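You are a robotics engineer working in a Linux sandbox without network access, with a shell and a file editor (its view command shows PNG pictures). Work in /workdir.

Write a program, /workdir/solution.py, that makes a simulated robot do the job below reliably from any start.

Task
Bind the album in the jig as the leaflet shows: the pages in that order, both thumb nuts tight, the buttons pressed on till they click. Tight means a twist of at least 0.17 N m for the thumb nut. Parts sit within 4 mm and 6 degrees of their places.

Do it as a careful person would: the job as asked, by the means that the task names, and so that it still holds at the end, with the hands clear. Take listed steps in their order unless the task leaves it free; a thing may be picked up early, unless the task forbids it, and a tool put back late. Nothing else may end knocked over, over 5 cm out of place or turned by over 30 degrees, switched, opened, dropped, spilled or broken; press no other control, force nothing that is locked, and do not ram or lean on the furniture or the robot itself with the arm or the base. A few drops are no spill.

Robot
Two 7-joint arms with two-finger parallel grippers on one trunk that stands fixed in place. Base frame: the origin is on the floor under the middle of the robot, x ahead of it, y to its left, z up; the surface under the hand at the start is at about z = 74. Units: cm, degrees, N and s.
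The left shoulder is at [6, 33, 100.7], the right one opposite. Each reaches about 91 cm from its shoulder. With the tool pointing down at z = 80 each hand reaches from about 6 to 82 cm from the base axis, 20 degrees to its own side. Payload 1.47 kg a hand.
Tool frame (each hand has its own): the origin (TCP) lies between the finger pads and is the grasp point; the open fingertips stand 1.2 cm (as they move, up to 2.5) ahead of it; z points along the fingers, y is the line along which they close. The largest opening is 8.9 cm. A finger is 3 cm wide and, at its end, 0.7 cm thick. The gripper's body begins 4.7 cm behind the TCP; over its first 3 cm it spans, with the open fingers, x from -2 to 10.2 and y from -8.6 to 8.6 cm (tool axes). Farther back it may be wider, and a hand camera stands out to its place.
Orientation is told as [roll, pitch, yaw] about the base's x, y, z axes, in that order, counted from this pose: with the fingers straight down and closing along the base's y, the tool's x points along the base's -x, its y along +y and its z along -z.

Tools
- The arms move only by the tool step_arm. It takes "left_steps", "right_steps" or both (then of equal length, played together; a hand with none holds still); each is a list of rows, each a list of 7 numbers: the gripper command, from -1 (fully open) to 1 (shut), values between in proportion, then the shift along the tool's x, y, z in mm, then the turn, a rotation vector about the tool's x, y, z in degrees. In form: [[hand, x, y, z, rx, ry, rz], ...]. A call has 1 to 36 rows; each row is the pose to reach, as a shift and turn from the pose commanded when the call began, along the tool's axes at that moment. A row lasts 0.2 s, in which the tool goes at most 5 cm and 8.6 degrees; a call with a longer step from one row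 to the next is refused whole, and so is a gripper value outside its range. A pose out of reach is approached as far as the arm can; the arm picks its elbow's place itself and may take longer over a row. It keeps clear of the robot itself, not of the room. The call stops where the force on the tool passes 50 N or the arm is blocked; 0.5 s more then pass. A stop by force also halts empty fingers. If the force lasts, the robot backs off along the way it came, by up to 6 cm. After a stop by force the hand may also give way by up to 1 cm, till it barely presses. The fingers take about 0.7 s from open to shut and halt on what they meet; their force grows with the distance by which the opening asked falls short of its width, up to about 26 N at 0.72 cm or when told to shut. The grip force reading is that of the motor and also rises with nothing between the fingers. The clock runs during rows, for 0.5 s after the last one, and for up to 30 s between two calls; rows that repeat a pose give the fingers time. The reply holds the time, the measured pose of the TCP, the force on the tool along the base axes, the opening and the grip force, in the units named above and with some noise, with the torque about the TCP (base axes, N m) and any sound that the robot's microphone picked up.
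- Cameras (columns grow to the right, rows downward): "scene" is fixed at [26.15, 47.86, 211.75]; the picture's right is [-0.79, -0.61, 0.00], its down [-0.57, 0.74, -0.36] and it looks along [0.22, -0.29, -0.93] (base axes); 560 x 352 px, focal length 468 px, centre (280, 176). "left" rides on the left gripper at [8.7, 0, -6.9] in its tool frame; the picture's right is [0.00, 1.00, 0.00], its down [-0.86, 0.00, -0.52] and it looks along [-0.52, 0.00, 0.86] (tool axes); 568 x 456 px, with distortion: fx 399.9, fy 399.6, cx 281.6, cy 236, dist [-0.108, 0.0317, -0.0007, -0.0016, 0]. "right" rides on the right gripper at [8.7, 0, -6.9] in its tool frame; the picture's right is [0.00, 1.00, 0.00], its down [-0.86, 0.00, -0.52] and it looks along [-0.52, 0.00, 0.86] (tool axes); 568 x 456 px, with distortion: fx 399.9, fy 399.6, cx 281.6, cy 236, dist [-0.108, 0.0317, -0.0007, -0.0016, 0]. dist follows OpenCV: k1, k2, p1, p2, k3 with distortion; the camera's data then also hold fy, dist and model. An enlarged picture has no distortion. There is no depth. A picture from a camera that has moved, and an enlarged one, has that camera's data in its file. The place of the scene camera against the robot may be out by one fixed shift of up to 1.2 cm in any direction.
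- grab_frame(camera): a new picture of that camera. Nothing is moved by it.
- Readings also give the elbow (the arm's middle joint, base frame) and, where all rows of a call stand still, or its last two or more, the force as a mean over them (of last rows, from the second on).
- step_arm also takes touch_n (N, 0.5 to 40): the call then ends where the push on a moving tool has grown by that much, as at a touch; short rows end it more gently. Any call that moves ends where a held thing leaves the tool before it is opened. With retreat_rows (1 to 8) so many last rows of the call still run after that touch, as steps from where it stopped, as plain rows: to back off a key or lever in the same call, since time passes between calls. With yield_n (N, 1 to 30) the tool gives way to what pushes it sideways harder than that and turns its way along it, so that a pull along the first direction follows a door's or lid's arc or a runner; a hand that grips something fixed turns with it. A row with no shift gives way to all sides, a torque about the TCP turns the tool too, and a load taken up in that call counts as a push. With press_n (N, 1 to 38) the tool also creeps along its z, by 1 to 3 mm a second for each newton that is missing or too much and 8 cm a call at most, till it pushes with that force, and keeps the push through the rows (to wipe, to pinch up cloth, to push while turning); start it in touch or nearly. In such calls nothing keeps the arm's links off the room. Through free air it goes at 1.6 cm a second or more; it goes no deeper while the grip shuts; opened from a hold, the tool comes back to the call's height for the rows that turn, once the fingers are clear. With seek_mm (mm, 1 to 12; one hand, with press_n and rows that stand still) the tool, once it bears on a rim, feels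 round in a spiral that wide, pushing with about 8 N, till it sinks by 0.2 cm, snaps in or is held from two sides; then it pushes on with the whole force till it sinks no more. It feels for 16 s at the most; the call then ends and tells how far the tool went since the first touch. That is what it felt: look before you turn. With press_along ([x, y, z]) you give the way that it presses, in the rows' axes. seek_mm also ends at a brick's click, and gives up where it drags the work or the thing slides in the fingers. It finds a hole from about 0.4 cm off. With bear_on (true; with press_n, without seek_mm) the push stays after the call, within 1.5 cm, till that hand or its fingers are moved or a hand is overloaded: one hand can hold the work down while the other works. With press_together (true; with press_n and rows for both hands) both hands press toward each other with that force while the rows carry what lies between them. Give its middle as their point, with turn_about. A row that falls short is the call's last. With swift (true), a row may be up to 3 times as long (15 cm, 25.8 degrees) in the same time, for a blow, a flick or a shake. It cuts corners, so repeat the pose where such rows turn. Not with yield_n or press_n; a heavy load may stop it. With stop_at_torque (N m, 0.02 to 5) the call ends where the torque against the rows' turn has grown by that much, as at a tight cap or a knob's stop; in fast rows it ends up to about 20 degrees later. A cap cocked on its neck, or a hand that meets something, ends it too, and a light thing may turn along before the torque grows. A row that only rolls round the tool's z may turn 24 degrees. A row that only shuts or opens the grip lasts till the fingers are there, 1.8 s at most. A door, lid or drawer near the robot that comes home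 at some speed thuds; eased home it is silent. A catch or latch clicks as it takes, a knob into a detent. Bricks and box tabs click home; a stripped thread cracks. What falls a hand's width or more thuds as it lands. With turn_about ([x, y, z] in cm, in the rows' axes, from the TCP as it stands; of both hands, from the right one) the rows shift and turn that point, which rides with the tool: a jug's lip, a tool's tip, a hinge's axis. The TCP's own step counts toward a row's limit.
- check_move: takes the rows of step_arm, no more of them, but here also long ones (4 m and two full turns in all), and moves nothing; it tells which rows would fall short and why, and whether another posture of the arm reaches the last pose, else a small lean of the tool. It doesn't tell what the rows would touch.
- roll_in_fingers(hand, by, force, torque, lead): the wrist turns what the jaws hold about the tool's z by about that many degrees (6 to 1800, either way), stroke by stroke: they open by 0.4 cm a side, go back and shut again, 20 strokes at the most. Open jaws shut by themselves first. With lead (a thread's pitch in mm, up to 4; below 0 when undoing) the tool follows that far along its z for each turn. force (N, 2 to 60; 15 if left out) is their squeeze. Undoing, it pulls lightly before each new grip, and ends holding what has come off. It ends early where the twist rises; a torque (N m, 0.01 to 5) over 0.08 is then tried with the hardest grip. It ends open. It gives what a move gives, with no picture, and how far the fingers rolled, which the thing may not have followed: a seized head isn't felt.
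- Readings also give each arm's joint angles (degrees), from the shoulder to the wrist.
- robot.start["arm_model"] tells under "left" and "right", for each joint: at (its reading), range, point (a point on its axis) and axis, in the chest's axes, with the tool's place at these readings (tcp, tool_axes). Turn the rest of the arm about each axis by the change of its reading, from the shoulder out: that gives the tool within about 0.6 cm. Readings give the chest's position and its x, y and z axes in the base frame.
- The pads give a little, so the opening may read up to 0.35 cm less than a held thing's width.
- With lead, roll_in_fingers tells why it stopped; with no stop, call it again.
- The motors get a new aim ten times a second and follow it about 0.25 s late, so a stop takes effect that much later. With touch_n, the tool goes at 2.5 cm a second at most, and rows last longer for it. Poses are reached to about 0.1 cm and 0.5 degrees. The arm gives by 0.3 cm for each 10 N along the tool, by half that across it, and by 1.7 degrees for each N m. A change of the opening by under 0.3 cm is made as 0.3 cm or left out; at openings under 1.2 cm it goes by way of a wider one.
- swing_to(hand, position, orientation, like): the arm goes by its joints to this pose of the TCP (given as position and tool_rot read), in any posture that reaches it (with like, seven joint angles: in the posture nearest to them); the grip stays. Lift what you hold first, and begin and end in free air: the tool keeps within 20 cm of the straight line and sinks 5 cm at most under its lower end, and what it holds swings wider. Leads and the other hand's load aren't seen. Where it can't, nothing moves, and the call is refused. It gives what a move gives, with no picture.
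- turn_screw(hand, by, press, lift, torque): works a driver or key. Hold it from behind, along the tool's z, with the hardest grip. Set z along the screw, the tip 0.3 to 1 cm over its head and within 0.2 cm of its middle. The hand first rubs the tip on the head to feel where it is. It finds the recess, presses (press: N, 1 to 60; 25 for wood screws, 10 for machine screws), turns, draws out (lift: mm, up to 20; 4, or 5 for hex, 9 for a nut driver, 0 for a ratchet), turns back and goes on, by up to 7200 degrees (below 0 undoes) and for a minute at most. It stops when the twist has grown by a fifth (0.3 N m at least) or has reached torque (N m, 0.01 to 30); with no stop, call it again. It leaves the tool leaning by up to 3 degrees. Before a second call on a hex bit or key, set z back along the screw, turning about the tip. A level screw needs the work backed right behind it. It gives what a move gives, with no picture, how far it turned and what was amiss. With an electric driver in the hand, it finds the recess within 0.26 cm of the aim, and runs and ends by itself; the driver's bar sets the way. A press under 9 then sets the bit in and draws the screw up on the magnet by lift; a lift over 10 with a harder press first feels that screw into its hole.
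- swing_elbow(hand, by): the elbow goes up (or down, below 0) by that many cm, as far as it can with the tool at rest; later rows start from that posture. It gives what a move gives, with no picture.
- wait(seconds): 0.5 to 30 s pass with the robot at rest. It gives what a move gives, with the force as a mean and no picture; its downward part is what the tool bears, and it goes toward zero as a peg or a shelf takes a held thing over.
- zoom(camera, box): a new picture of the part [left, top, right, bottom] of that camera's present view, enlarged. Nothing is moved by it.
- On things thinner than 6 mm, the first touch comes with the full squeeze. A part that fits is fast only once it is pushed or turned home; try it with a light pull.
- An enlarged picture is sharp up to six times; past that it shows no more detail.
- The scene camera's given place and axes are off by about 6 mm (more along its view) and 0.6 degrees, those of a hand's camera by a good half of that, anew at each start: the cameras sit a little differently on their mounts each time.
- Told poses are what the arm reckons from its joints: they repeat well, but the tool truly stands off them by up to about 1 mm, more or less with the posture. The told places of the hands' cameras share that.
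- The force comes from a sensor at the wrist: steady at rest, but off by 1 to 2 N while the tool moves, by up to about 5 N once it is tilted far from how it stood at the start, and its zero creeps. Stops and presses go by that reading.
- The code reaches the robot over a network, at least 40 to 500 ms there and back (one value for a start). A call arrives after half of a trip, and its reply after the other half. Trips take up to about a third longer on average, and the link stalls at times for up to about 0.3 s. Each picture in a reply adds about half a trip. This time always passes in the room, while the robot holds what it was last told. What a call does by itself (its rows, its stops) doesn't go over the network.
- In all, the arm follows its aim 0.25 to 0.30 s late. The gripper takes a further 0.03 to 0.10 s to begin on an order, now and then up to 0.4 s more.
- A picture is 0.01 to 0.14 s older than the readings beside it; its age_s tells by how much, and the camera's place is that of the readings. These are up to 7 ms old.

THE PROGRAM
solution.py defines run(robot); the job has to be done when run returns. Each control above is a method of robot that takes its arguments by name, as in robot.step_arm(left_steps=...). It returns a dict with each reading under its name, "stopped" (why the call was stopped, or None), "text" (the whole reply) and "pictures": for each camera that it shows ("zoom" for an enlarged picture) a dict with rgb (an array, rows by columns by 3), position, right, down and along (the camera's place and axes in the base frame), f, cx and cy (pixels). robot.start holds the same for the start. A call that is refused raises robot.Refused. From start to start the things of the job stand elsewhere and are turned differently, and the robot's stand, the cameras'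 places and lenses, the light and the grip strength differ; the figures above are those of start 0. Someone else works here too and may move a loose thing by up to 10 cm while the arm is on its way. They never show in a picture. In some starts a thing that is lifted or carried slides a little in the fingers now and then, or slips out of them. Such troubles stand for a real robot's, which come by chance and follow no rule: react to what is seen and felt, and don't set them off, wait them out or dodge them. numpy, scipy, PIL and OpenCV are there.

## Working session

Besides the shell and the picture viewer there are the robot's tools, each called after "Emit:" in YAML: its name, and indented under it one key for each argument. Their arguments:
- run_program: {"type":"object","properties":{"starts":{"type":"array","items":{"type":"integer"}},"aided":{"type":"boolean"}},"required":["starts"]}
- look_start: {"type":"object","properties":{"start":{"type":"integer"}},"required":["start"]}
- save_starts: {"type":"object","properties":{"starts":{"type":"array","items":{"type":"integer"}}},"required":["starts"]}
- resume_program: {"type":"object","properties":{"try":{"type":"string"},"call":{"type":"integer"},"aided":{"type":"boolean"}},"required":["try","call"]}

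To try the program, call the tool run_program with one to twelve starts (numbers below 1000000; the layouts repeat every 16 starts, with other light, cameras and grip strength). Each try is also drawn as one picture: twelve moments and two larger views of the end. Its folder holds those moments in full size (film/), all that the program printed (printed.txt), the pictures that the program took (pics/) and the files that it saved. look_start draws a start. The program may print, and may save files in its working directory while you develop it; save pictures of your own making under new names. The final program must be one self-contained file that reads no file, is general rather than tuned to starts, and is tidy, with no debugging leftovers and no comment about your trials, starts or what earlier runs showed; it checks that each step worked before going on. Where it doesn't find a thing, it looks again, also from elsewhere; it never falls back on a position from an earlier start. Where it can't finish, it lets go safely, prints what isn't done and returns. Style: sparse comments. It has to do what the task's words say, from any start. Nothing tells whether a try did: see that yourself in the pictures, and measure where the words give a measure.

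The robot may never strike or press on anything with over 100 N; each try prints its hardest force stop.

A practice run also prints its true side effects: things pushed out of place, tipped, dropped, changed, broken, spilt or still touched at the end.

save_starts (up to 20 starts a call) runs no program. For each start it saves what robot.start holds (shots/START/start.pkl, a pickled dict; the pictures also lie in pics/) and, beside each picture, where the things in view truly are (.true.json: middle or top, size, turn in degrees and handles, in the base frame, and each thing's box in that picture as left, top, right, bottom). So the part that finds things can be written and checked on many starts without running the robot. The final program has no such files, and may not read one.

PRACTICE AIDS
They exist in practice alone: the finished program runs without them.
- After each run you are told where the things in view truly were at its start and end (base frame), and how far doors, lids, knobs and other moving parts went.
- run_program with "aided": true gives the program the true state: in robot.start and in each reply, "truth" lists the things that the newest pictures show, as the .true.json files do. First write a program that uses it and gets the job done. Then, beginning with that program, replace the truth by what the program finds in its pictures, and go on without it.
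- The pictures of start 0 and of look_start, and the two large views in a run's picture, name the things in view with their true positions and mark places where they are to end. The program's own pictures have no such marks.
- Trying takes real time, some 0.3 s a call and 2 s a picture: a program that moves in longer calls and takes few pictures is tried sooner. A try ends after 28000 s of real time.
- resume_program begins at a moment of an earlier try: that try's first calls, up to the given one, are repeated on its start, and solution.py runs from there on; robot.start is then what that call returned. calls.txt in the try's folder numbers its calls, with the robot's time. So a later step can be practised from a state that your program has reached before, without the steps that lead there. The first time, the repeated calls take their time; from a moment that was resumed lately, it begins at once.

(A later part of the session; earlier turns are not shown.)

```bash
cd /workdir && cat src/a_head.py src/b_vision.py
```

```text
"""Binds the post-bound album in its jig. Lengths are in cm, angles in degrees, poses are 4 x 4."""
import re
from contextlib import suppress
from itertools import islice, product

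import cv2
import numpy as np
from scipy import fft, ndimage
from scipy.optimize import least_squares
from scipy.spatial.distance import cdist
from scipy.spatial.transform import Rotation

DOWN = np.diag([-1.0, 1.0, -1.0, 1.0])


# Poses

def shift(x=0.0, y=0.0, z=0.0):
    T = np.eye(4)
    T[:3, 3] = x, y, z
    return T


def turn(x=0.0, y=0.0, z=0.0):
    T = np.eye(4)
    T[:3, :3] = cv2.Rodrigues(np.radians(np.array([x, y, z], float)))[0]
    return T


def flat(x, y, z, yaw=0.0):
    return shift(x, y, z) @ turn(z=yaw)


def pose(d):
    return shift(*d[:3]) @ turn(*d[3:])


def nudged(T, d):
    """T shifted by d[:3] and turned about its own origin by d[3:], both along the base axes."""
    return shift(*(T[:3, 3] + d[:3])) @ turn(*d[3:]) @ shift(*-T[:3, 3]) @ T


def offset(A, B):
    """The d for which nudged(A, d) is B."""
    spin = Rotation.from_matrix(B[:3, :3] @ A[:3, :3].T).as_rotvec(degrees=True)
    return np.r_[B[:3, 3] - A[:3, 3], spin]


def apply(T, points):
    return np.asarray(points, float) @ T[:3, :3].T + T[:3, 3]


def inv(T):
    return np.linalg.inv(T)


def wrap(angle, period=360.0):
    return (angle + period / 2) % period - period / 2


def yaw_of(T):
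    return np.degrees(np.arctan2(T[1, 0] - T[0, 1], T[0, 0] + T[1, 1]))


def tilt_of(T):
    return np.degrees(np.arccos(np.clip(T[2, 2], -1, 1)))


def lean_of(T):
    return offset(flat(0, 0, 0, yaw_of(T)), T)[3:]


def gap(A, B):
    return np.hypot(*(A[:2, 3] - B[:2, 3]))


def aimed_at(camera, z):
    return camera[:2, 3] + camera[:2, 2] * (z - camera[2, 3]) / camera[2, 2]


def crossing(eyes, points):
    """Where the rays from the eyes through the points pass closest."""
    rays = [(point - eye) / np.linalg.norm(point - eye) for eye, point in zip(eyes, points)]
    across = [np.eye(3) - np.outer(ray, ray) for ray in rays]
    return np.linalg.solve(sum(across), sum(A @ eye for A, eye in zip(across, eyes)))


def fingertip(opening):
    """How far the fingertips stand ahead of the TCP."""
    return np.sqrt(5.25 ** 2 - (opening / 2 - 1) ** 2) - 2.72


# The kit. Each part's origin is the middle of its underside; a sheet's spine lies towards its -x.

TRAY, STAND, JIG_PLATE = 0.6, 1.2, 0.8
BLOCK, DISC, HUB = 0.7, 0.9, 0.675
POST_X, POST_Y, POST_TOP, POST_RADIUS, THREAD = -5.9, 3.0, 6.4, 0.25, 1.3
STUD_X = 4.5
PITCH, TWIST = 1.0, 0.25


def segment(a, b, pitch=0.25):
    a, b = np.array(a, float), np.array(b, float)
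    length = np.linalg.norm(b - a)
    n = max(1, int(length / pitch))
    points = a + np.outer((np.arange(n) + 0.5) / n, b - a)
    return np.hstack([points, np.tile((b - a) / length, (n, 1))])


def arc(x, y, z, radius, middle=0.0, sweep=360.0, pitch=0.15):
    n = max(3, int(np.radians(sweep) * radius / pitch))
    a = np.radians(middle + sweep * ((np.arange(n) + 0.5) / n - 0.5))
    c, s = np.cos(a), np.sin(a)
    return np.column_stack([x + radius * c, y + radius * s, np.full(n, z), -s, c, np.zeros(n)])


def box(x0, x1, y0, y1, z0, z1, eye):
    """Edges of the top, and the foot of each side that the eye sees clearly."""
    corners = np.array([[x0, y0], [x1, y0], [x1, y1], [x0, y1]])
    edges = []
    for a, b in zip(corners, np.roll(corners, -1, 0)):
        edges.append(segment([*a, z1], [*b, z1]))
        outward = np.array([b[1] - a[1], a[0] - b[0]]) / np.linalg.norm(b - a)
        if eye is not None and (eye[:2] - a) @ outward > 0.08 * (eye[2] - z1):
            edges.append(segment([*a, z0], [*b, z0]))
    return edges


def drum(x, y, radius, z0, z1, eye, pitch=0.15):
    """The outline that an upright cylinder adds to its top: two flanks and the near foot."""
    if eye is None or np.hypot(eye[0] - x, eye[1] - y) < radius + 0.05 * eye[2]:
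        return []
    facing = np.degrees(np.arctan2(eye[1] - y, eye[0] - x))
    half = np.degrees(np.arccos(radius / np.hypot(eye[0] - x, eye[1] - y)))
    flanks = [(x + radius * np.cos(a), y + radius * np.sin(a)) for a in np.radians([facing - half, facing + half])]
    return [arc(x, y, z0, radius, facing, 2 * half, pitch)] + [segment([*p, z0], [*p, z1], pitch) for p in flanks]


class Part:
    """A kind of part: its edges as seen from an eye (rows of point and direction), its colour and its grip."""
    period, cell = 360.0, 0.2
    levels, leans = (STAND, TRAY, 0.0), range(0, 19, 3)
    width, grip_x, slides, play = 0.0, 0.0, (0.0,), 1.0
    # The support from which a match counts, and the score from which no better one is looked for.
    sure, clear = 0.8, 0.0

    def __init__(self, name, hue=None):
        self.name, self.hue = name, hue
        self.proper, self.postures = self, [self]

    def twins(self, T):
        """The poses in which the part looks the same as in T."""
        return [T @ turn(z=yaw) for yaw in np.arange(0, 360, self.period or 15)]

    def centred(self, view, T):
        return T

    def lowest(self, T):
        return apply(T, self.edges()[:, :3] * [1, 1, 0])[:, 2].min()

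    def grasp(self, lean=np.eye(4)):
        """The tool's pose in the part's frame."""
        return shift(self.grip_x, 0, self.grip_z) @ lean @ shift(z=fingertip(self.width - 0.2)) @ DOWN


class Sheet(Part):
    radius, levels, play, leans = 8.5, (TRAY, 0.0), 1.8, np.arange(0, 4, 0.5)
    patch = np.array([[x, y, 0.3] for x in np.arange(-4.2, 6.6, 0.5) for y in (-4.2, -3.9, 3.9, 4.2)])
    spine = np.array([[x, y, 0.3] for x in (-6.6, -6.0, -5.2) for y in np.arange(-2.0, 2.1, 0.5)])

    def __init__(self, name, hue, thickness, block=(1.8, 2.1, 3.3), holes=True):
        super().__init__(name, hue)
        self.thickness, self.block, self.holes = thickness, block, holes
        self.height = thickness + BLOCK
        self.width, self.grip_x, self.grip_z = 2 * block[2], min(0.4, block[0]), thickness + 0.12

    def edges(self, eye=None):
        t, (x, dx, dy) = self.thickness, self.block
        edges = box(-7, 7, -4.7, 4.7, 0, t, eye) + box(x - dx, x + dx, -dy, dy, t, t + BLOCK, eye)
        edges.append(segment([-4.7, -4.7, t], [-4.7, 4.7, t], 0.15))
        if self.holes and eye is not None:
            edges += [arc(POST_X, y, t, 0.325) for y in (-POST_Y, POST_Y)]
        return np.vstack(edges)

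    def grasp(self, lean=np.eye(4)):
        """A leaning hand goes deeper, or its upper finger would ride onto the block."""
        return shift(z=-0.05 * tilt_of(lean)) @ super().grasp(lean)

    def looks_right(self, view, T):
        hue, saturation, value = view.colour(apply(T, self.patch))
        spine = view.colour(apply(T, self.spine))
        nearest = min(SHEETS, key=lambda sheet: abs(wrap(sheet.hue - hue)))
        return nearest is self and saturation > 0.3 and not spine[1] * spine[2] > 0.65 * saturation * value


class Spacer(Part):
    radius, height, thickness, period = 4.8, 0.7, 0.7, 180.0
    width, grip_z, slides, leans = 1.8, 0.12, (0.0, 2.2, 4.4), range(0, 10, 3)
    patch = np.array([[x, y, 0.7] for x in np.arange(-2.2, 2.3, 0.4) for y in (-0.5, 0, 0.5)])

    def edges(self, eye=None):
        holes = [arc(x, 0, 0.7, 0.33, pitch=0.1) for x in (-POST_Y, POST_Y)]
        return np.vstack(box(-4.7, 4.7, -0.9, 0.9, 0, 0.7, eye) + holes)

    def looks_right(self, view, T):
        _, saturation, value = view.colour(apply(T, self.patch))
        holes = [view.colour(apply(T, arc(x, 0, 0.7, 0.12)[:, :3]))[2] for x in (-POST_Y, POST_Y)]
        return saturation < 0.45 and np.fmin(*holes) < 0.8 * value


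class Bore(Part):
    """The hole in the top of a nut."""
    radius, period = 0.275, 0.0

    def edges(self, eye=None):
        return arc(0, 0, Nut.height, self.radius, pitch=0.04)


class Round(Part):
    """A small round part. Once fallen it may lie upside down or stand on its rim."""
    period, cell, sure, clear, slides = 0.0, 0.1, 0.65, 0.78, (0.0, 1.0, -1.0)

    def __init__(self, name, hue):
        super().__init__(name, hue)
        self.postures += [Upturned(self), OnEdge(self)]

    def face(self, view, T):
        """Whether the upper face has the right colour, and whether it has a hole."""
        ring, hole = (view.colour(apply(T, arc(0, 0, self.height, r, pitch=0.08)[:, :3])) for r in (0.55, 0.1))
        return self.coloured(*ring), hole[2] < 0.8 * ring[2], hole[1] < 0.85 * ring[1]


class Nut(Round):
    radius, height = 1.212, 1.3
    width, grip_z, levels = 2.45, 0.45, (TRAY, 0.0)

    def edges(self, eye=None):
        top = [arc(0, 0, 1.3, self.radius), arc(0, 0, 1.3, Bore.radius, pitch=0.08)]
        return np.vstack(top + drum(0, 0, self.radius, 1.3 - DISC, 1.3, eye))

    def centred(self, view, T):
        return (candidates(view, Bore('bore'), [T], 0.75, 0.05, 1) or [T])[0]

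    def coloured(self, hue, saturation, value):
        return abs(wrap(hue - self.hue)) < 28 and max(saturation, value - 0.2) > 0.55

    def looks_right(self, view, T):
        coloured, dark, dull = self.face(view, T)
        return coloured and (dark or dull)


class Button(Round):
    radius, height = 0.965, DISC
    width, grip_z = 1.95, 0.25

    def edges(self, eye=None):
        if eye is None:
            return arc(0, 0, 0.6, self.radius, pitch=0.1)
        facing = np.degrees(np.arctan2(eye[1], eye[0]))
        top = [arc(0, 0, 0.85, self.radius, facing + 180, 180, 0.1), arc(0, 0, 0.88, 0.62, pitch=0.25)]
        near = drum(0, 0, self.radius, 0, 0.85, eye, 0.1) or [arc(0, 0, 0.85, self.radius, facing, 180, 0.1)]
        return np.vstack(top + near)

    def coloured(self, hue, saturation, _):
        if self.hue == 22:  # orange is close to wood, and paler under a sheen
            return 11 < hue < 33 and saturation > (0.6 if hue > 24 else 0.35)
        return abs(wrap(hue - self.hue)) < 28 and saturation > 0.15

    def looks_right(self, view, T):
        coloured, dark, _ = self.face(view, T)
        return coloured and not dark


class Upturned(Part):
    period, cell, sure, slides = 0.0, 0.1, 0.65, Round.slides
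    grip_z, levels = 0.25, (TRAY, 0.0)

    def __init__(self, part):
        super().__init__(part.name)
        self.proper, self.radius, self.height, self.width = part, part.radius, part.height, part.width

    def edges(self, eye=None):
        top = [arc(0, 0, DISC, self.radius), arc(0, 0, self.height, 0.26, pitch=0.08)]
        hub = drum(0, 0, HUB, DISC, self.height, eye) if self.height > DISC else []
        return np.vstack(top + drum(0, 0, self.radius, 0, DISC, eye) + hub)

    def centred(self, view, T):
        return self.proper.centred(view, T)

    def looks_right(self, view, T):
        coloured, dark, dull = self.proper.face(view, T)
        return coloured and (dark or dull)


class OnEdge(Part):
    """Its axis lies along x."""
    period, cell, sure, slides = 180.0, 0.1, 0.68, Round.slides
    levels = TRAY, 0.0

    def __init__(self, part):
        super().__init__(part.name)
        self.proper, self.radius, self.width = part, part.radius + 0.15, part.width
        self.height, self.grip_z = 2 * part.radius, part.radius - 0.5

    def edges(self, eye=None):
        r, side = self.proper.radius, -1 if eye is not None and eye[0] < 0 else 1
        T = shift(-side * DISC / 2, 0, r) @ turn(y=90 * side)
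        at = apply(inv(T), [0, 0, 30] if eye is None else eye)
        face = arc(0, 0, DISC, r, np.degrees(np.arctan2(at[1], at[0])), 360 if at[2] > 3 else 180)
        edges = np.vstack(drum(0, 0, r, 0, DISC, at) + [face])
        points = apply(T, edges[:, :3])
        if eye is None:
            points[:, 2] = np.round(points[:, 2] / 0.3) * 0.3
        return np.hstack([points, edges[:, 3:] @ T[:3, :3].T])

    def looks_right(self, view, T):
        crown = [[x, y, self.height - 0.1] for x in (-0.2, 0, 0.2) for y in np.arange(-0.6, 0.7, 0.2)]
        return tilt_of(T) < 20 and self.proper.coloured(*view.colour(apply(T, crown)))


class Jig(Part):
    radius, height, period, levels, sure = 11.5, 1.5, 180.0, (0.0,), 0.55

    def edges(self, eye=None):
        edges = box(-9.2, 9.2, -6.9, 6.9, 0, 0.7, eye)
        for sx in (-1, 1):
            for sy in (-1, 1):
                for xs, ys in (((7.29, 7.9), (2.9, 5.62)), ((5.1, 7.1), (5.0, 5.62))):
                    edges += box(*sorted(sx * x for x in xs), *sorted(sy * y for y in ys), 0.8, 1.47, None)
        return np.vstack(edges)

    def looks_right(self, view, T):
        corners = [[x * sx, y * sy, 1.45] for x, y in ((5.8, 5.35), (6.6, 5.35), (7.65, 4.6), (7.65, 3.6))
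                   for sx in (-1, 1) for sy in (-1, 1)]
        hue, saturation, _ = view.colour(apply(T, corners))
        return abs(wrap(hue - self.hue)) < 25 and saturation > 0.35


class Posts(Part):
    """The stretch of the posts that stands out of the stack, in the back cover's frame."""

    def __init__(self, foot, sides=(-1, 1)):
        super().__init__('posts', 42)
        self.foot, self.sides = min(foot, POST_TOP - 0.2), sides

    def edges(self, eye):
        edges = []
        for y in np.array(self.sides) * POST_Y:
            facing = np.degrees(np.arctan2(eye[1] - y, eye[0] - POST_X))
            edges += drum(POST_X, y, POST_RADIUS, max(self.foot, POST_TOP - 3.5), POST_TOP - 0.1, eye, 0.1)[1:]
            edges.append(arc(POST_X, y, POST_TOP - 0.1, POST_RADIUS, facing + 180, 180, 0.04))
            edges.append(arc(POST_X, y, POST_TOP, 0.155, pitch=0.04))
        return np.vstack(edges)


BACK = Sheet('brown back cover', 22, 0.4, holes=False)
FRONT = Sheet('purple front cover', 285, 0.4, block=(-0.8, 1.9, 3.0))
PAGES = [Sheet(colour + ' page', hue, 0.25) for colour, hue in dict(yellow=48, teal=178, red=357, blue=212).items()]
SHEETS = [BACK] + PAGES + [FRONT]
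SPACER, NUT, JIG = Spacer('spacer strip'), Nut('thumb nut', 42), Jig('jig', 42)
BUTTONS = [Button(colour + ' button', hue) for colour, hue in dict(orange=22, green=112, pink=342).items()]


# Seeing

def vivid(change):
    """A colour change with its hue part doubled, so that shadows count for less."""
    return 2 * change - change.mean(-1, keepdims=True)


def edge_field(rgb):
    """Edge directions as doubled angles; the length is near 1 on a clean edge and 0 on a plain face."""
    image = np.log(cv2.GaussianBlur(rgb, (0, 0), 0.8) + 30)
    gx, gy = (vivid(cv2.Sobel(image, cv2.CV_32F, dx, 1 - dx, scale=1 / 8)) for dx in (1, 0))
    xx, yy, xy = ((a * b).sum(2) for a, b in ((gx, gx), (gy, gy), (gx, gy)))
    return (xx - yy + 2j * xy) / (xx + yy + 0.04 ** 2)


class View:
    """A hand camera's picture with the camera's pose and a mask of what the fingers leave free."""

    def __init__(self, picture, tool, mount, opening):
        self.rgb = picture['rgb'].astype(np.float32)
        self.tool, self.camera = tool, tool @ mount
        self.focal = np.array([picture['f'], picture.get('fy', picture['f'])])
        self.middle = np.array([picture['cx'], picture['cy']])
        self.dist = picture.get('dist', np.zeros(5))
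        self.matches, self.blurred = {}, {0: self.rgb}
        self.free = np.ones(self.rgb.shape[:2], np.uint8)
        self.free[[0, 1, -2, -1]] = self.free[:, [0, 1, -2, -1]] = 0
        tip, y = fingertip(opening), opening / 2
        profile = (-0.15, 0.1), (1.0, 0.1), (-0.15, -4), (2.2, -4)
        finger = [[x, y + dy, tip + dz] for x in (-1.8, 1.8) for dy, dz in profile]
        for side in (-1, 1):
            self.hide(apply(tool, np.array(finger) * [1, side, 1]))

    def hide(self, points, margin=0):
        outline = cv2.convexHull(self.project(points).astype(np.int32))
        cv2.fillConvexPoly(self.free, outline, 0)
        if margin:
            cv2.polylines(self.free, [outline], True, 0, 2 * margin)

    def project(self, points):
        q = (points - self.camera[:3, 3]) @ self.camera[:3, :3]
        x, y = (np.clip(q[..., k] / np.maximum(q[..., 2], 0.1), -1.5, 1.5) for k in (0, 1))
        k1, k2, p1, p2, k3 = self.dist
        r = x * x + y * y
        a = 1 + r * (k1 + r * (k2 + r * k3))
        u, v = x * a + 2 * p1 * x * y + p2 * (r + 2 * x * x), y * a + p1 * (r + 2 * y * y) + 2 * p2 * x * y
        return np.stack([u, v], -1) * self.focal + self.middle

    def sample(self, image, pixels):
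        maps = pixels.reshape(len(pixels), -1, 2).astype(np.float32)
        return cv2.remap(image, maps, None, cv2.INTER_LINEAR).reshape(pixels.shape[:-1] + image.shape[2:])

    def colour(self, points):
        """Hue, saturation and value of the median colour at these points; nan where none is in sight."""
        pixels = self.project(points)
        seen = self.sample(self.free, pixels) > 0
        if not seen.any():
            return np.full(3, np.nan)
        median = np.median(self.sample(self.rgb, pixels)[seen], 0) / 255
        return cv2.cvtColor(np.float32([[median]]), cv2.COLOR_RGB2HSV)[0, 0]

    def square_on(self, plane, steps):
        """The picture on a square grid in this plane (rows along y), and where it is valid."""
        pixels = self.project(apply(plane, np.stack([*np.meshgrid(steps, steps), np.zeros((len(steps),) * 2)], -1)))
        scale = (steps[1] - steps[0]) * self.focal[0] / (self.camera[2, 3] - plane[2, 3])
        blur = round(0.3 * scale, 1) if scale > 1.5 else 0
        if blur not in self.blurred:
            self.blurred[blur] = cv2.GaussianBlur(self.rgb, (0, 0), blur)
        valid = cv2.erode(self.sample(self.free, pixels), np.ones((5, 5), np.uint8))
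        return self.sample(self.blurred[blur], pixels), valid

    def project_edges(self, edges, T):
        points = apply(T, edges[:, :3])
        pixels = self.project(points)
        along = self.project(points + 0.01 * edges[:, 3:] @ T[:3, :3].T) - pixels
        along /= np.linalg.norm(along, axis=1, keepdims=True) + 1e-9
        return pixels, along, along[:, ::-1] * [1, -1]

    def slopes(self, pixels, across, along, steps):
        """Relative colour change across each edge, at these distances from it."""
        grid = (pixels[:, None, None] + across[:, None, None] * steps[:, None, None]
                + along[:, None, None] * np.array([-1.2, 0, 1.2])[:, None])
        a, b = (self.sample(self.rgb, grid + s * across[:, None, None]).mean(2) for s in (-0.8, 0.8))
        free = self.sample(self.free, grid).min(2)
        return free * np.linalg.norm(vivid((a - b) / ((a + b).mean(1, keepdims=True) / 2 + 30)), axis=2)

    def eye(self, T):
        return apply(inv(T), self.camera[:3, 3])

    def in_sight(self, part, T):
        """Which of the part's edges nothing known hides."""
        return self.sample(self.free, self.project(apply(T, part.edges(self.eye(T))[:, :3]))) > 0

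    def support(self, part, T, expected=0.55):
        """The share of the part's edges that the picture bears out. At least the expected share is counted."""
        seen = self.in_sight(part, T)
        if not seen.any():
            return 0.0
        pixels, along, across = self.project_edges(part.edges(self.eye(T))[seen], T)
        steps = np.array([-0.5, 0.5])
        a, b = (self.slopes(pixels, p, q, steps).max(1) ** 2 for p, q in ((across, along), (along, across)))
        return float(np.mean((a - b) / (a + b + 0.06 ** 2)) * min(1, seen.mean() / expected))


def strongest(matches):
    """The match with the most support, which comes first in each."""
    return max(matches, key=lambda match: match[0], default=None)


def candidates(view, part, planes, radius, cell, count):
    """The poses in these planes, round their origins, at which the part's top edges match the picture best."""
    def template(yaw):
        spin, image = np.exp(1j * np.radians(yaw)), np.zeros((len(levels), n, n), np.complex64)
        p, t = np.rint((edges[:, 0] + 1j * edges[:, 1]) * spin / cell), (edges[:, 3] + 1j * edges[:, 4]) * spin
        np.add.at(image, (np.searchsorted(levels, edges[:, 2]), p.imag.astype(int), p.real.astype(int)), -t * t)
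        return fft.fft2(image).conj()

    n = fft.next_fast_len(int(2 * (radius + part.radius) / cell) + 2)
    steps = (np.arange(n) - n // 2) * cell
    edges, yaws = part.edges(), np.arange(0, max(part.period, 1), 3.0)
    levels = np.unique(edges[:, 2])
    templates = list(map(template, yaws)) if len(planes) > 1 else map(template, yaws)
    found = []
    for plane in planes:
        images = [view.square_on(plane @ shift(z=level), steps) for level in levels]
        spectra = fft.fft2(np.complex64([edge_field(image) * valid for image, valid in images]))
        scores = np.array([fft.ifft2((spectra * pattern).sum(0)).real.copy() for pattern in templates])
        best = scores.max(0) / len(edges) * (np.hypot(*np.meshgrid(steps, steps)) <= radius)
        peaks = np.argwhere((best == ndimage.maximum_filter(best, int(1.2 / cell) | 1)) & (best > 0.12))
        for i, j in sorted(map(tuple, peaks), key=lambda at: -best[at])[:count]:
            found.append((best[i, j], plane @ flat(steps[j], steps[i], 0, yaws[scores[:, i, j].argmax()])))
    return [T for _, T in sorted(found, key=lambda pair: -pair[0])]


def fit(view, part, T, freedom, reach=0.3):
    """Pulls the part's edges onto the picture's. freedom is the spread allowed about T, in the part's axes."""
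    prior, freedom = T, np.maximum(freedom, 1e-4)
    tiny = np.diag([0.01, 0.01, 0.01, 0.1, 0.1, 0.1])
    scale = view.focal[0] / np.linalg.norm(view.eye(T))
    steps = np.arange(-12, 12.1, 0.5)
    for widths in (np.linspace(np.clip(0.6 * reach * scale, 1.5, 5), 1.5, 8), [1.5, 1.3, 1.1, 1.0, 1.0], [0.9] * 6):
        edges = part.edges(view.eye(T))
        pixels, along, across = view.project_edges(edges, T)
        moved = [(view.project(apply(T @ pose(d), edges[:, :3])) - pixels) / d.sum() for d in tiny]
        J = (np.array(moved) * across).sum(2).T
        slope = view.slopes(pixels, across, along, steps) * (view.sample(view.free, pixels) > 0)[:, None]
        before, here, after = slope[:, :-2], slope[:, 1:-1], slope[:, 2:]
        peak = (here > before) & (here >= after) & (before * after > 0)
        places = steps[1:-1] + 0.25 * peak * (after - before) / np.maximum(2 * here - before - after, 1e-6)
        strength = peak * here ** 2 / (here + 0.15)
        d, so_far = np.zeros(6), offset(np.eye(4), inv(prior) @ T)
        for width in widths:
            pull = strength * np.exp(-0.5 * ((places - (J @ d)[:, None]) / width) ** 2)
            share = pull / (pull.sum(1, keepdims=True) + 0.03)
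            d = np.linalg.solve((J.T * share.sum(1)) @ J + np.diag(freedom ** -2.0),
                                J.T @ (share * places).sum(1) - so_far / freedom ** 2)
        T = T @ pose(d)
    return T


def best_fit(view, part, T, freedom, starts, least=0.3):
    """The support and pose of the best fit from several starts about T. Slipping out of sight is no gain."""
    expected = max(least, 0.9 * view.in_sight(part, T).mean())
    fits = [fit(view, part, fit(view, part, T @ start, freedom, 0.2), freedom, 0.1) for start in starts]
    return strongest((view.support(part, P, expected), P) for P in fits)


def settle(view, part, T):
    """The support and pose of a fit that leaves height and lean free."""
    for reach in (0.6, 0.4, 0.2):
        T = fit(view, part, T, [0.5, 0.5, 0.6, 6, 6, 3] if part.period else [0.3, 0.3, 0.4, 1, 1, 0], reach)
    return view.support(part, T, 0.4), T


def sight(view, part, T, table):
    """Refines a rough pose of a part that lies about. Gives how well the picture bears it out, and the pose."""
    def at_height(P, z):
        ray = apply(P, [0, 0, part.height]) - view.camera[:3, 3]
        return shift(*(ray * (z - P[2, 3]) / ray[2])) @ P

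    propped = T[2, 3] - table > 1.4 or (part.radius > 3 and tilt_of(T) > 2)
    options = [settle(view, part, part.centred(view, T))] if propped else []
    spin = 3.0 if part.period else 0.0
    top = shift(z=part.height)
    T = rough = part.centred(view, flat(*apply(T, [0, 0, part.height]), yaw_of(T)) @ inv(top))
    for reach in (0.5, 0.3):
        T = fit(view, part, T, [0.5, 0.5, 0.6, 0, 0, spin], reach)
    level = table + min(part.levels, key=lambda z: abs(table + z - T[2, 3]))
    lying = fit(view, part, at_height(T, level), [0.3, 0.3, 0, 0, 0, spin])
    support = view.support(part, lying)
    options.append((support + 0.03, lying))
    if part.radius > 3:
        if support < 0.84 and max(support, view.support(part, T)) > 0.3:
            options.append(settle(view, part, T))
    elif not part.period and (part.proper is NUT or support < 0.77):
        for a in np.radians(range(0, 360, 60)):
            start = at_height(rough @ top @ turn(22 * np.cos(a), 22 * np.sin(a)) @ inv(top), table + 0.45)
            leaning = fit(view, part, start, [0.3, 0.3, 0.2, 8, 8, 0], 0.15)
            if -0.2 < leaning[2, 3] - table < 1.8 and tilt_of(leaning) < 40:
                options.append((view.support(part, leaning), leaning))
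    return strongest(options)


def detect(view, part, radius, table):
    """The poses round the picture's middle at which it shows such a part, each with its support."""
    key = type(part), part.height, part.width, radius
    if key not in view.matches:
        plane = shift(*aimed_at(view.camera, table), table + np.mean(part.levels))
        rough = candidates(view, part, [plane], radius, part.cell, 9)
        view.matches[key] = [sight(view, part, T, table) for T in rough]
    return [(support, T) for support, T in view.matches[key] if support > part.sure and part.looks_right(view, T)]


def hunt(view, part, middle, table):
    """Like detect, for a fallen part: it may lie at any height and lean."""
    planes = [shift(*middle, table + z) for z in np.arange(0, 6.6, 0.6)]
    if part.radius > 3:
        leans = [turn(tilt * np.cos(a), tilt * np.sin(a))
                 for tilt in (12, 24, 36) for a in np.radians(range(0, 360, 720 // tilt))]
        planes += [shift(*middle, table + z) @ lean for lean in leans for z in np.arange(-1, 7.1, 1.0)]
    rough = candidates(view, part, planes, 8, 1.5 * part.cell, 4)
    likely = (T for T in rough if -0.8 < part.lowest(T) - table < 6 and part.looks_right(view, T))
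    found = [settle(view, part, T) for T in islice(likely, 25)]
    return [(support, T) for support, T in found if support > part.sure - 0.1 and part.looks_right(view, T)]


def distinct(found):
    """The poses, best first, without repeats."""
    poses = []
    for _, T in sorted(found, key=lambda pair: -pair[0]):
        if all(gap(T, P) > 1.7 for P in poses):
            poses.append(T)
    return poses
```

```bash
cd /workdir && cat src/c_arm.py; sed -n 1,330p src/d_task.py
```

```text
# Arms

LAG = 0.17


class Slipped(Exception):
    """The held part has left the fingers."""


class Blocked(Exception):
    """The hand did not get where it was sent."""


class Arm:
    def __init__(self, robot, side):
        self.robot, self.side = robot, side
        self.read(robot.start)
        self.aim = self.pose
        self.span = self.width
        self.opening = self.span
        self.held, self.hold = 0.0, None
        picture = robot.start['pictures'][side]
        camera = shift(*picture['position'])
        axes = np.array([picture['right'], picture['down'], picture['along']]).T
        camera[:3, :3] = Rotation.from_matrix(axes).as_matrix()
        self.mount = inv(self.pose) @ camera
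        model = robot.start['arm_model'][side]
        points, tcp = np.array(model['point']), np.array(model['tcp'])
        axis = np.array(model['tool_axes'])[2]
        self.shoulder = np.array(robot.start['chest position']) + points[0] @ np.array(robot.start['chest axes'])
        self.length = np.linalg.norm(points[3] - points[0]) + np.linalg.norm(points[4] - points[3])
        self.wrist = abs((tcp - points[4]) @ axis), np.linalg.norm(np.cross(tcp - points[4], axis))
        self.sense = np.sign(np.dot(model['axis'][6], -axis))

    def read(self, reply):
        rotation = np.eye(4)
        rotation[:3, :3] = Rotation.from_euler('xyz', reply[self.side + '_tool_rot'], degrees=True).as_matrix()
        self.pose = shift(*reply[self.side + '_position']) @ rotation @ DOWN
        self.width = reply[self.side + '_width']
        self.force = np.array(reply[self.side + '_ft_force'])
        self.joints = reply[self.side + '_joint angles']
        self.reply = reply
        return reply

    def slack(self, T):
        """How much of the arm's length is left over at this pose."""
        v = T[:3, 3] - self.wrist[0] * T[:3, 2] - self.shoulder
        along = v @ T[:3, 2]
        return self.length - np.hypot(along, np.linalg.norm(v - along * T[:3, 2]) - self.wrist[1])

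    def bearing(self, T):
        return np.degrees(np.arctan2(T[1, 3] - self.shoulder[1], T[0, 3] - self.shoulder[0]))

    def winding(self, T):
        """About the angle of the last joint at this pose."""
        return wrap(yaw_of(T @ DOWN) - self.bearing(T) - 180)

    def within_reach(self, T, slack=0.6):
        towards = turn(z=self.bearing(T))[:3, 0]
        for _ in range(200):
            if self.slack(T) >= slack:
                break
            T = shift(*(-0.2 * towards)) @ T
        return T

    def line(self, A, B, step, spin=None):
        a, b = A @ DOWN, B @ DOWN
        spin = wrap(yaw_of(b) - yaw_of(a)) if spin is None else spin
        d = B[:3, 3] - A[:3, 3]
        lean = lean_of(b) - lean_of(a)
        n = int(np.ceil(max(np.linalg.norm(d) / step, (abs(spin) + np.linalg.norm(lean)) / 8.0, 1) - 1e-6))
        return [shift(*(A[:3, 3] + d * k)) @ turn(*(lean_of(a) + lean * k)) @ turn(z=yaw_of(a) + spin * k) @ DOWN
                for k in np.arange(1, n + 1) / n]

    def spin_to(self, A, B):
        """The turn from A to B that keeps the last joint off its ends."""
        joint = self.sense * self.joints[6]
        now = joint + wrap(self.winding(A) - joint)
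        short = wrap(self.winding(B) - now)
        if abs(now + short) < 190 and abs(short) < 45:
            return wrap(yaw_of(B @ DOWN) - yaw_of(A @ DOWN))
        return self.winding(B) - now + self.bearing(B) - self.bearing(A)

    def can(self, T, rise=4.0):
        return self.slack(T) > 0.6 and self.slack(shift(z=rise) @ T) > 0.3 and abs(self.winding(T)) < 173

    def play(self, poses, **options):
        """Goes through the poses. True if nothing stopped the hand."""
        grip = float(np.clip(1 - 2 * self.opening / self.span, -1, 1))
        while poses:
            rows, poses = [], self.line(self.aim, poses[0], 4.4) + poses[1:]
            for T in poses[:36]:
                row = offset(np.eye(4), inv(self.aim) @ T)
                if rows and np.linalg.norm(row[3:]) > 165:
                    break
                rows.append([grip, *(10 * row[:3]), *row[3:]])
            reply = self.read(self.robot.step_arm(**{self.side + '_steps': np.array(rows).tolist()}, **options))
            self.track([self.aim] + poses[:len(rows)], 'press_n' in options)
            poses = poses[len(rows):]
            if self.width < self.held - 0.4:
                self.held = 0.0
                raise Slipped
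            if reply['stopped']:
                return False
        return True

    def track(self, way, pressed):
        """Follows the commanded pose. The arm misses it mostly along its last step, so that part counts least."""
        points = np.array([T[:3, 3] for T in way])
        row = len(way) - 1
        if self.reply['stopped']:
            row = max(1, np.linalg.norm(points - self.pose[:3, 3], axis=1).argmin())
        step = points[row] - points[row - 1]
        along = step / (np.linalg.norm(step) + 1e-9)
        miss = offset(way[row], self.pose)
        lengthwise = np.r_[along * (miss[:3] @ along), 0, 0, 0]
        if pressed or np.abs((miss - lengthwise)[:3]).max() > 0.3 or np.abs(miss[3:]).max() > 1.5:
            self.aim = self.pose
        elif self.reply['stopped']:
            self.aim = nudged(way[row], lengthwise)
        # A large miss right after a move is lag, and a small one at rest is friction: neither is corrected.
        elif (np.linalg.norm(step) > 0.1) == (np.linalg.norm(miss[:3]) < LAG):
            self.aim = nudged(way[row], 0.5 * miss - 0.3 * lengthwise)
        else:
            self.aim = way[row]

    def catch_up(self):
        if np.linalg.norm(self.aim[:3, 3] - self.pose[:3, 3]) > LAG:
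            self.play([self.aim])

    def arrive(self, poses, **options):
        self.play(poses, **options)
        self.catch_up()
        if np.any(np.abs(offset(poses[-1], self.pose)) > [0.6, 0.6, 0.6, 3, 3, 3]):
            raise Blocked('the %s arm was held up' % self.side)

    def sink(self, T, end, wary, touch=3.0):
        """Goes down over T to the height end above it or to a touch, slowly at the wary heights.
        Gives the height reached."""
        height, poses = self.aim[2, 3] - T[2, 3], []
        while height > end or not poses:
            height = max(end, height - (0.15 if any(-0.3 < height - z < 0.6 for z in wary) else 0.45))
            poses.append(shift(z=height) @ T)
        self.play(self.line(self.aim, poses[0], 0.5) + poses[1:], touch_n=touch)
        return self.pose[2, 3] - T[2, 3]

    def hover(self, T, height):
        """Comes to this height over T from straight above."""
        top = shift(z=height + 0.8) @ T
        self.arrive(self.line(self.aim, top, 1.2) + self.line(top, shift(z=height) @ T, 0.27))

    def rise(self, height):
        top = self.within_reach(shift(z=height) @ self.aim, 0.2)
        self.play(self.line(self.aim, top, 1.0 if self.held else 2.2))

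    def set_opening(self, opening):
        self.opening, self.held = min(opening, self.span), 0.0
        self.play([self.aim])

    def travel(self, T, floor, **options):
        """Up, across and down to T. floor(pose) is the least height of the TCP on the way."""
        way = [self.aim] + self.line(self.aim, T, 3.5, self.spin_to(self.aim, T))
        floors = ndimage.grey_dilation([floor(P) for P in way], structure=-2.5 * np.abs(np.arange(-3, 4)))
        way = [self.within_reach(shift(z=max(0, z - P[2, 3])) @ P, 0.3) for P, z in zip(way, floors)]
        self.arrive([P for A, B in zip([self.aim] + way, way + [T]) for P in self.line(A, B, 4.4)], **options)

    def swing(self, T):
        """Goes by the joints, if it can, into the posture with the elbow upright: left alone it drifts outwards."""
        like = [-np.sign(self.shoulder[1]) * self.bearing(T), 0, 0, 110, 0, 70, self.sense * self.winding(T)]
        angles = Rotation.from_matrix((T @ DOWN)[:3, :3]).as_euler('xyz', degrees=True)
        with suppress(self.robot.Refused):
            if abs(self.reply[self.side + '_elbow'][1] - self.shoulder[1]) > 7:
                self.read(self.robot.swing_elbow(hand=self.side, by=15))
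        with suppress(self.robot.Refused):
            self.read(self.robot.swing_to(hand=self.side, position=T[:3, 3].tolist(), orientation=angles.tolist(),
                                          like=[float(angle) for angle in like]))
        self.aim = self.pose

    def roll(self, by):
        """Screws down what is between the fingers. True once it is tight."""
        self.held = 0.0
        reply = self.read(self.robot.roll_in_fingers(hand=self.side, by=by, torque=TWIST, lead=PITCH))
        self.aim, self.opening = self.pose, self.width
        return 'torque' in (reply['stopped'] or '')

    def press(self, force):
        """Pushes down, and a little inwards because the arm gives outwards. True if something clicked."""
        way = -apply(turn(z=self.bearing(self.aim)), [0.3, 0, 1]) @ self.aim[:3, :3]
        self.play([self.aim] * 10, press_n=force, press_along=way.tolist())
        return bool(re.search('snap|click', str(self.reply.get('heard'))))

    def look(self):
        self.catch_up()
        picture = self.robot.grab_frame(camera=self.side)['pictures'][self.side]
        return View(picture, self.pose, self.mount, self.width)


# The job

SURVEY = [(62, -20), (62, 6), (62, 34)]
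WIDER = [(66, 46), (66, 20), (66, -6), (66, -32), (46, 46), (46, 20), (46, -6), (46, -32), (34, 6)]


def leaflet():
    """The parts in their order, each with the poses that it may take in the back cover's frame."""
    steps, z = [(BACK, [np.eye(4)])], BACK.thickness
    for sheet in PAGES + [FRONT]:
        steps += [(SPACER, [flat(POST_X, 0, z, yaw) for yaw in (90, -90)]), (sheet, [shift(z=z + SPACER.height)])]
        z += SPACER.height + sheet.thickness
    steps += [(NUT, [flat(POST_X, y, z, yaw) for yaw in range(0, 360, 30)]) for y in (-POST_Y, POST_Y)]
    return steps + [(button, [flat(STUD_X, y, z, yaw) for yaw in (90, -90)]) for button, y in zip(BUTTONS, (-3, 0, 3))]


def seats_in_reach(arm, album, part, seats):
    return [seat for seat in seats if arm.can(album @ seat @ part.grasp(), POST_TOP + 2 - seat[2, 3])]


def handiest(arm, album, part, seats):
    return min(seats_in_reach(arm, album, part, seats) or seats, key=lambda seat: abs(arm.winding(album @ seat @ DOWN)))


class Stuck(Exception):
    """A step could not be done."""


class Amiss(Exception):
    """This try has failed: the part has to be put down or looked for, and taken anew."""


class Binder:
    def __init__(self, robot):
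        self.robot = robot
        self.arms = [Arm(robot, side) for side in ('left', 'right')]
        self.arm = None
        self.table = 74.0
        self.places, self.fitted = {}, []
        # The back cover's place: as first measured, and as the last close look showed it.
        self.anchor = self.album = None
        self.adrift = self.jolted = False
        self.begin(None, [np.eye(4)])

    def begin(self, part, seats):
        self.part, self.seats, self.stack = part, seats, seats[0][2, 3]
        self.spot, self.lost, self.tries = None, False, 0
        self.bumps, self.false_alarms = [], []

    # Getting about

    def transfer(self, arm, T):
        T, high = arm.within_reach(T, 0.3), self.table + 16
        if gap(arm.aim, T) > 8 or abs(arm.joints[2]) > 45:
            if arm.aim[2, 3] < high - 0.5:
                arm.rise(high - arm.aim[2, 3])
            arm.swing(arm.within_reach(shift(z=max(0, high - T[2, 3])) @ T, 1.0))
        arm.travel(T, lambda P: self.table + 11)

    def park(self, arm):
        self.transfer(arm, flat(40, 38 * np.sign(arm.shoulder[1]), self.table + 22, 180) @ DOWN)

    def move(self, arm, T):
        """Brings an empty hand to T, with the other one out of the way."""
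        for other in self.arms:
            if other is not arm and self.arm in (None, other):
                self.park(other)
        self.arm = arm
        self.transfer(arm, T)

    def skyline(self, T, radius):
        """How high things may stand within this radius of T."""
        x, y = np.abs(apply(inv(self.anchor), T[:3, 3])[:2] - [[0, 0], [POST_X, 0]]).T
        if self.stack and np.hypot(x[1], max(0, y[1] - POST_Y)) < radius + 1.5:
            return JIG_PLATE + POST_TOP + 0.2
        if np.hypot(max(0, x[0] - 7), max(0, y[0] - 4.7)) < radius:
            return max(2.1, JIG_PLATE + self.stack + 0.9)
        return 2.1

    def carry(self, T):
        """Keeps the held part just over whatever is on its way."""
        def floor(P):
            hang = P[2, 3] - self.part.lowest(P @ self.arm.hold)
            return self.table + self.skyline(P, radius) + 0.8 + hang

        radius = max(self.part.radius, 3) + 1 + abs(self.arm.hold[0, 3])
        self.arm.travel(self.arm.within_reach(T, 0.3), floor)

    # Finding things

    def overlook(self, point, yaw=180):
        arm = self.arms[int(point[1] < 0)]
        T = flat(*point, self.table + 24, yaw) @ DOWN @ turn(y=14)
        arm.opening = arm.span
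        self.move(arm, shift(*(point - aimed_at(T @ arm.mount, self.table))) @ T)
        return arm.look()

    def survey(self):
        views = [self.overlook(np.array(point)) for point in SURVEY]
        for part in [JIG, SPACER, NUT] + SHEETS + BUTTONS:
            self.places[part] = distinct([match for view in views for match in detect(view, part, 24, self.table)])

    def unclaimed(self, part, matches):
        """Leaves out the parts of this kind that are fitted or known to lie elsewhere, and repeated false alarms."""
        known = self.places[part] + [T for kind, T in self.fitted if kind is part is NUT]
        return [(support, T) for support, T in matches
                if all(gap(T, P) > 1.7 for P in known) and sum(gap(T, P) < 1.7 for P in self.false_alarms) < 2]

    def ground(self, part, T):
        """The height of what the part lies on."""
        if part.radius < 3 and T[2, 3] > self.anchor[2, 3] + self.stack - 1.5:
            return self.anchor[2, 3] + self.stack
        return self.table

    def resting(self, view, part, matches):
        """One picture tells a round part's height poorly: moves it onto the album, or drops it if it is in the air."""
        for support, T in matches:
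            crown, height = apply(T, [0, 0, part.height]), T[2, 3] - self.anchor[2, 3]
            ray = crown - view.camera[:3, 3]
            lift = ray * max(0, self.stack - height) / ray[2]
            if np.all(np.abs(apply(inv(self.anchor), crown + lift)[:2]) < [7.0, 4.7]):
                yield support, shift(*lift) @ T
            elif abs(height) < 1.4:
                yield support, T

    def identify(self, view, part, near, find):
        """The matches that find gives, each as score, posture and pose."""
        matches = []
        for posture in part.postures if self.lost else [part]:
            found = find(view, posture) if part.period else self.resting(view, posture, find(view, posture))
            matches += [(support - 0.01 * gap(T, near) + 0.05 * (posture is self.part), posture, T)
                        for support, T in self.unclaimed(part, found)]
        return matches

    def scan(self, part, outlooks, find):
        """The posture and pose of the best match from these outlooks, if any. A clear one ends the scan."""
        matches = []
        for point, yaw in outlooks:
            matches += self.identify(self.overlook(np.array(point), yaw), part, shift(*point), find)
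            if matches and strongest(matches)[0] > part.clear:
                break
        return matches and strongest(matches)[1:]

    def search(self, part, near):
        """Looks round the place where the part was last, and then over the whole table."""
        def lying(view, posture):
            return self.unclaimed(part, detect(view, posture, 24, self.table))

        def fallen(view, posture):
            matches = lying(view, posture)
            return matches if matches and part.period else matches + hunt(view, posture, near[:2, 3], self.table)

        self.lost = near is not None or not self.places[part]
        if near is not None:
            if found := self.scan(part, product([near[:2, 3]], np.roll([180, 240, 120], self.tries - 1)), fallen):
                return found
        if self.places[part]:
            return part, self.places[part].pop(0)
        if found := self.scan(part, product(SURVEY + WIDER, [180]), lying):
            return found
        if self.false_alarms:
            self.false_alarms = []
            raise Amiss
        raise Stuck('the %s was not found' % part.name)

    def recognise(self, view, part, T):
        """The part's posture and pose if this picture shows it at T or close by."""
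        def find(view, posture):
            support, seen = sight(view, posture, T, self.ground(part, T))
            likely = support > posture.sure - 0.1 * (tilt_of(seen) > 10) and posture.looks_right(view, seen)
            matches = [(support, seen)] if likely else []
            if not (likely and support > 0.8):
                matches += self.unclaimed(part, detect(view, posture, 14, self.ground(part, T)))
            if not matches and self.lost and posture is self.part:
                return hunt(view, posture, T[:2, 3], self.table)
            return matches

        matches = self.identify(view, part, T, find)
        return matches and strongest(matches)[1:]

    # Getting ready

    def free_spot(self, yaw=180):
        """Between the robot and the jig, with more room on the side that a hand of this yaw tips towards."""
        return flat(self.anchor[0, 3] - 21, self.anchor[1, 3] - 4 * np.sin(np.radians(yaw)), self.table, yaw)

    def feel_table(self, arm):
        arm.opening = 2.0
        T = shift(z=fingertip(arm.opening)) @ self.free_spot() @ DOWN
        self.move(arm, shift(z=1.2) @ T)
        if not arm.play(arm.line(arm.aim, shift(z=-1.2) @ T, 0.1), touch_n=2):
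            self.table = arm.pose[2, 3] - fingertip(arm.width)

    def calibrate(self, arm):
        """Corrects the camera's mount from three looks at a sheet, with the hand rolled between them."""
        def misfit(p):
            for view in views:
                view.camera = view.tool @ nudged(arm.mount, p[:6])
            points = apply(flat(*p[6:8], self.table + TRAY, p[8]), marks)
            return np.r_[np.ravel([view.project(points) - seen for view, seen in zip(views, pixels)]), p[:6] / 0.4]

        marks = np.array([[x, y, 0.25] for x in (-7, 0, 7) for y in (-4.7, 4.7)])
        sheets = [(part, T) for part in SHEETS[1:] for T in self.places[part][:1]]
        arm.opening = arm.span
        for part, T in 2 * sorted(sheets, key=lambda sheet: -arm.slack(sheet[1] @ DOWN))[:3]:
            views, pixels = [], []
            for roll in (120, 0, -120):
                self.move(arm, flat(*T[:2, 3], self.table + 12, arm.bearing(T) + 180 + roll) @ DOWN)
                views.append(arm.look())
                planes = [shift(z=z) @ T for z in (-0.6, -0.3, 0, 0.3, 0.6)]
                rough = candidates(views[-1], part, planes, 4, part.cell, 1) or [T]
                support, seen = strongest(settle(views[-1], part, P) for P in rough)
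                if support < 0.7:
                    break
                pixels.append(views[-1].project(apply(seen, marks)))
            else:
                result = least_squares(misfit, np.r_[np.zeros(6), T[:2, 3], yaw_of(T)])
                if np.abs(result.fun).max() < 2.5:
                    arm.mount = nudged(arm.mount, result.x[:6])
                    return
        raise Stuck('the %s camera could not be checked' % arm.side)

    def find_jig(self):
        arm, T = self.arms[0], self.anchor
        for _ in range(3):
            arm.opening = arm.span
            self.move(arm, flat(*T[:2, 3], self.table + 17, arm.bearing(T) + 180) @ DOWN @ shift(-4) @ turn(y=14))
            found = self.recognise(arm.look(), JIG, flat(*T[:2, 3], self.table, yaw_of(T)))
            if found and gap(found[1], T) < 3:
                seen = max(JIG.twins(found[1]), key=lambda P: P[:2, 0] @ self.anchor[:2, 0])
                self.anchor = self.album = flat(*seen[:2, 3], self.table + JIG_PLATE, yaw_of(seen))
                self.adrift = False
                return
            _, T = found or self.search(JIG, None)
        raise Stuck('the jig was not found')

    def awkwardness(self, album):
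        """Grows with the steps that an arm can't reach, and with the spine lying away from the robot."""
        able = [sum(bool(seats_in_reach(arm, album, *step)) for arm in self.arms) for step in leaflet()]
        return sum((100, 1, 0)[count] for count in able) - 6 * album[0, 0]

    def prepare(self):
        self.survey()
        self.anchor = min(JIG.twins(self.search(JIG, None)[1] @ shift(z=JIG_PLATE)), key=self.awkwardness)
        self.places[JIG] = []
        self.feel_table(self.arms[0])
        self.calibrate(self.arms[0])
        self.find_jig()
        self.calibrate(self.arms[1])

    # Taking and putting down

    def obstacles(self):
        """Points on top of the known things."""
        things = self.fitted + [(JIG, self.anchor @ shift(z=-JIG_PLATE))]
        things += [(part, T) for part, places in self.places.items() for T in places]
        points = [apply(T, part.edges()[:, :3]) for part, T in things]
        if self.fitted:
            points += [apply(self.anchor, arc(POST_X, y, POST_TOP, POST_RADIUS)[:, :3]) for y in (-POST_Y, POST_Y)]
        return np.vstack(points)

    def opening(self):
        return min(self.arm.span, self.part.width + (0.5 if self.bumps else self.part.play))

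    def clash(self, tool, points):
        """How far over this pose the points would stop the hand. It widens from the fingertips upwards."""
        x, y, z = apply(inv(tool), points).T
        over = fingertip(self.opening()) - z - np.maximum(0, np.abs(y) - self.opening() / 2 - 0.9) / 0.45
        return (over * np.clip(4 - 2 * np.abs(x), 0, 1))[np.abs(y) > self.part.width / 2 - 0.1].max(initial=0)

    def repeats(self, tool):
        """How near the fingers come at this pose to where they have met something."""
        fingers = [[0, side * (self.part.width / 2 + 0.6), 2] for side in (-1, 1)]
        return sum(np.exp(-cdist(apply(tool, fingers), apply(bump, fingers)) ** 2 / 3).sum() for bump in self.bumps)

    def screened(self, camera, T):
        """How much of the way from the part at T to the camera leads through the album or close by it."""
        x, y, z = apply(inv(self.anchor), np.linspace(T[:3, 3], camera[:3, 3], 30)).T
        return np.mean((np.abs(x) < 8) & (np.abs(y) < 5.7) & (z < self.stack + 0.5))

    def slides(self, T):
        """Where along the fingers the part may sit. Beside an obstacle a round one is taken with their edge."""
        if self.part is NUT and self.on_seat(T, 0.6, 1.5):
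            return (0.0,)
        return self.part.slides[1:] if self.bumps and not self.part.period else self.part.slides

    def grasps(self, arm, T):
        """The tool poses in which this arm can take the part at T, each with what it costs."""
        part, tilt, outward = self.part, lean_of(T), turn(z=arm.bearing(T) - yaw_of(T))[:3, 0]
        middle = shift(*apply(T, [0, 0, part.height / 2]))
        # A long part that leans is followed as far as the arm can; the hand leans to reach further.
        for slide, follow in product(self.slides(T), (1, 0.6, 0.3) if part.period and tilt_of(T) > 2 else (0,)):
            base = shift(*slide * T[:3, 0]) @ middle @ turn(*follow * tilt) @ turn(z=yaw_of(T))
            base = base @ shift(z=0.015 * (1 - follow) * tilt_of(T) - part.height / 2)
            for lean in part.leans:
                tool = base @ part.grasp(turn(lean * outward[1], -lean * outward[0]))
                if arm.can(tool):
                    askew = lean * (1 + abs(outward[1])) + (1 - follow) * np.degrees(abs(T[2, 1]))
                    cost = askew + 10 * bool(slide) + 2 * abs(slide) + 30 * (0 < follow < 1)
                    yield tool, bool(lean or slide), cost + abs(arm.winding(tool)) / 60
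                    break

    def plan_grasp(self, T, change=1000):
        """The best arm, tool pose and pose of the part for taking it at T. change is the cost of changing arms."""
        options, points = [], self.obstacles()
        for arm in self.arms:
            detour = 0 if seats_in_reach(arm, self.anchor, self.part, self.seats) else 20
            for twin in self.part.twins(T):
                for tool, makeshift, cost in self.grasps(arm, twin):
                    cost += max(detour, 25 * makeshift) + change * (arm is not self.arm)
                    cost += 100 * (self.clash(tool, points) + np.sqrt(self.repeats(tool)))
                    # What the fingers met is most likely a tray's rim, and the trays stand square to the robot.
                    cost += (0 < len(self.bumps) < 5) * abs(wrap(yaw_of(twin), 90))
                    cost += 150 * self.screened(shift(z=3) @ tool @ arm.mount, T)
                    options.append((cost, arm, tool, twin))
        if not options:
            self.false_alarms.append(T)
            raise Amiss
        return min(options, key=lambda option: option[0])[1:]

    def approach(self):
        """Looks at the part from high and low over it. Gives both views with the poses seen in them,
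        or nothing if the part lies so differently that the hand has to come anew."""
        part, looks = self.part, []
        arm, tool, _ = self.plan_grasp(self.spot, 0.5)
        higher = 1.5 * (self.tries % 3)
        for low in (False, True):
            if low:
```

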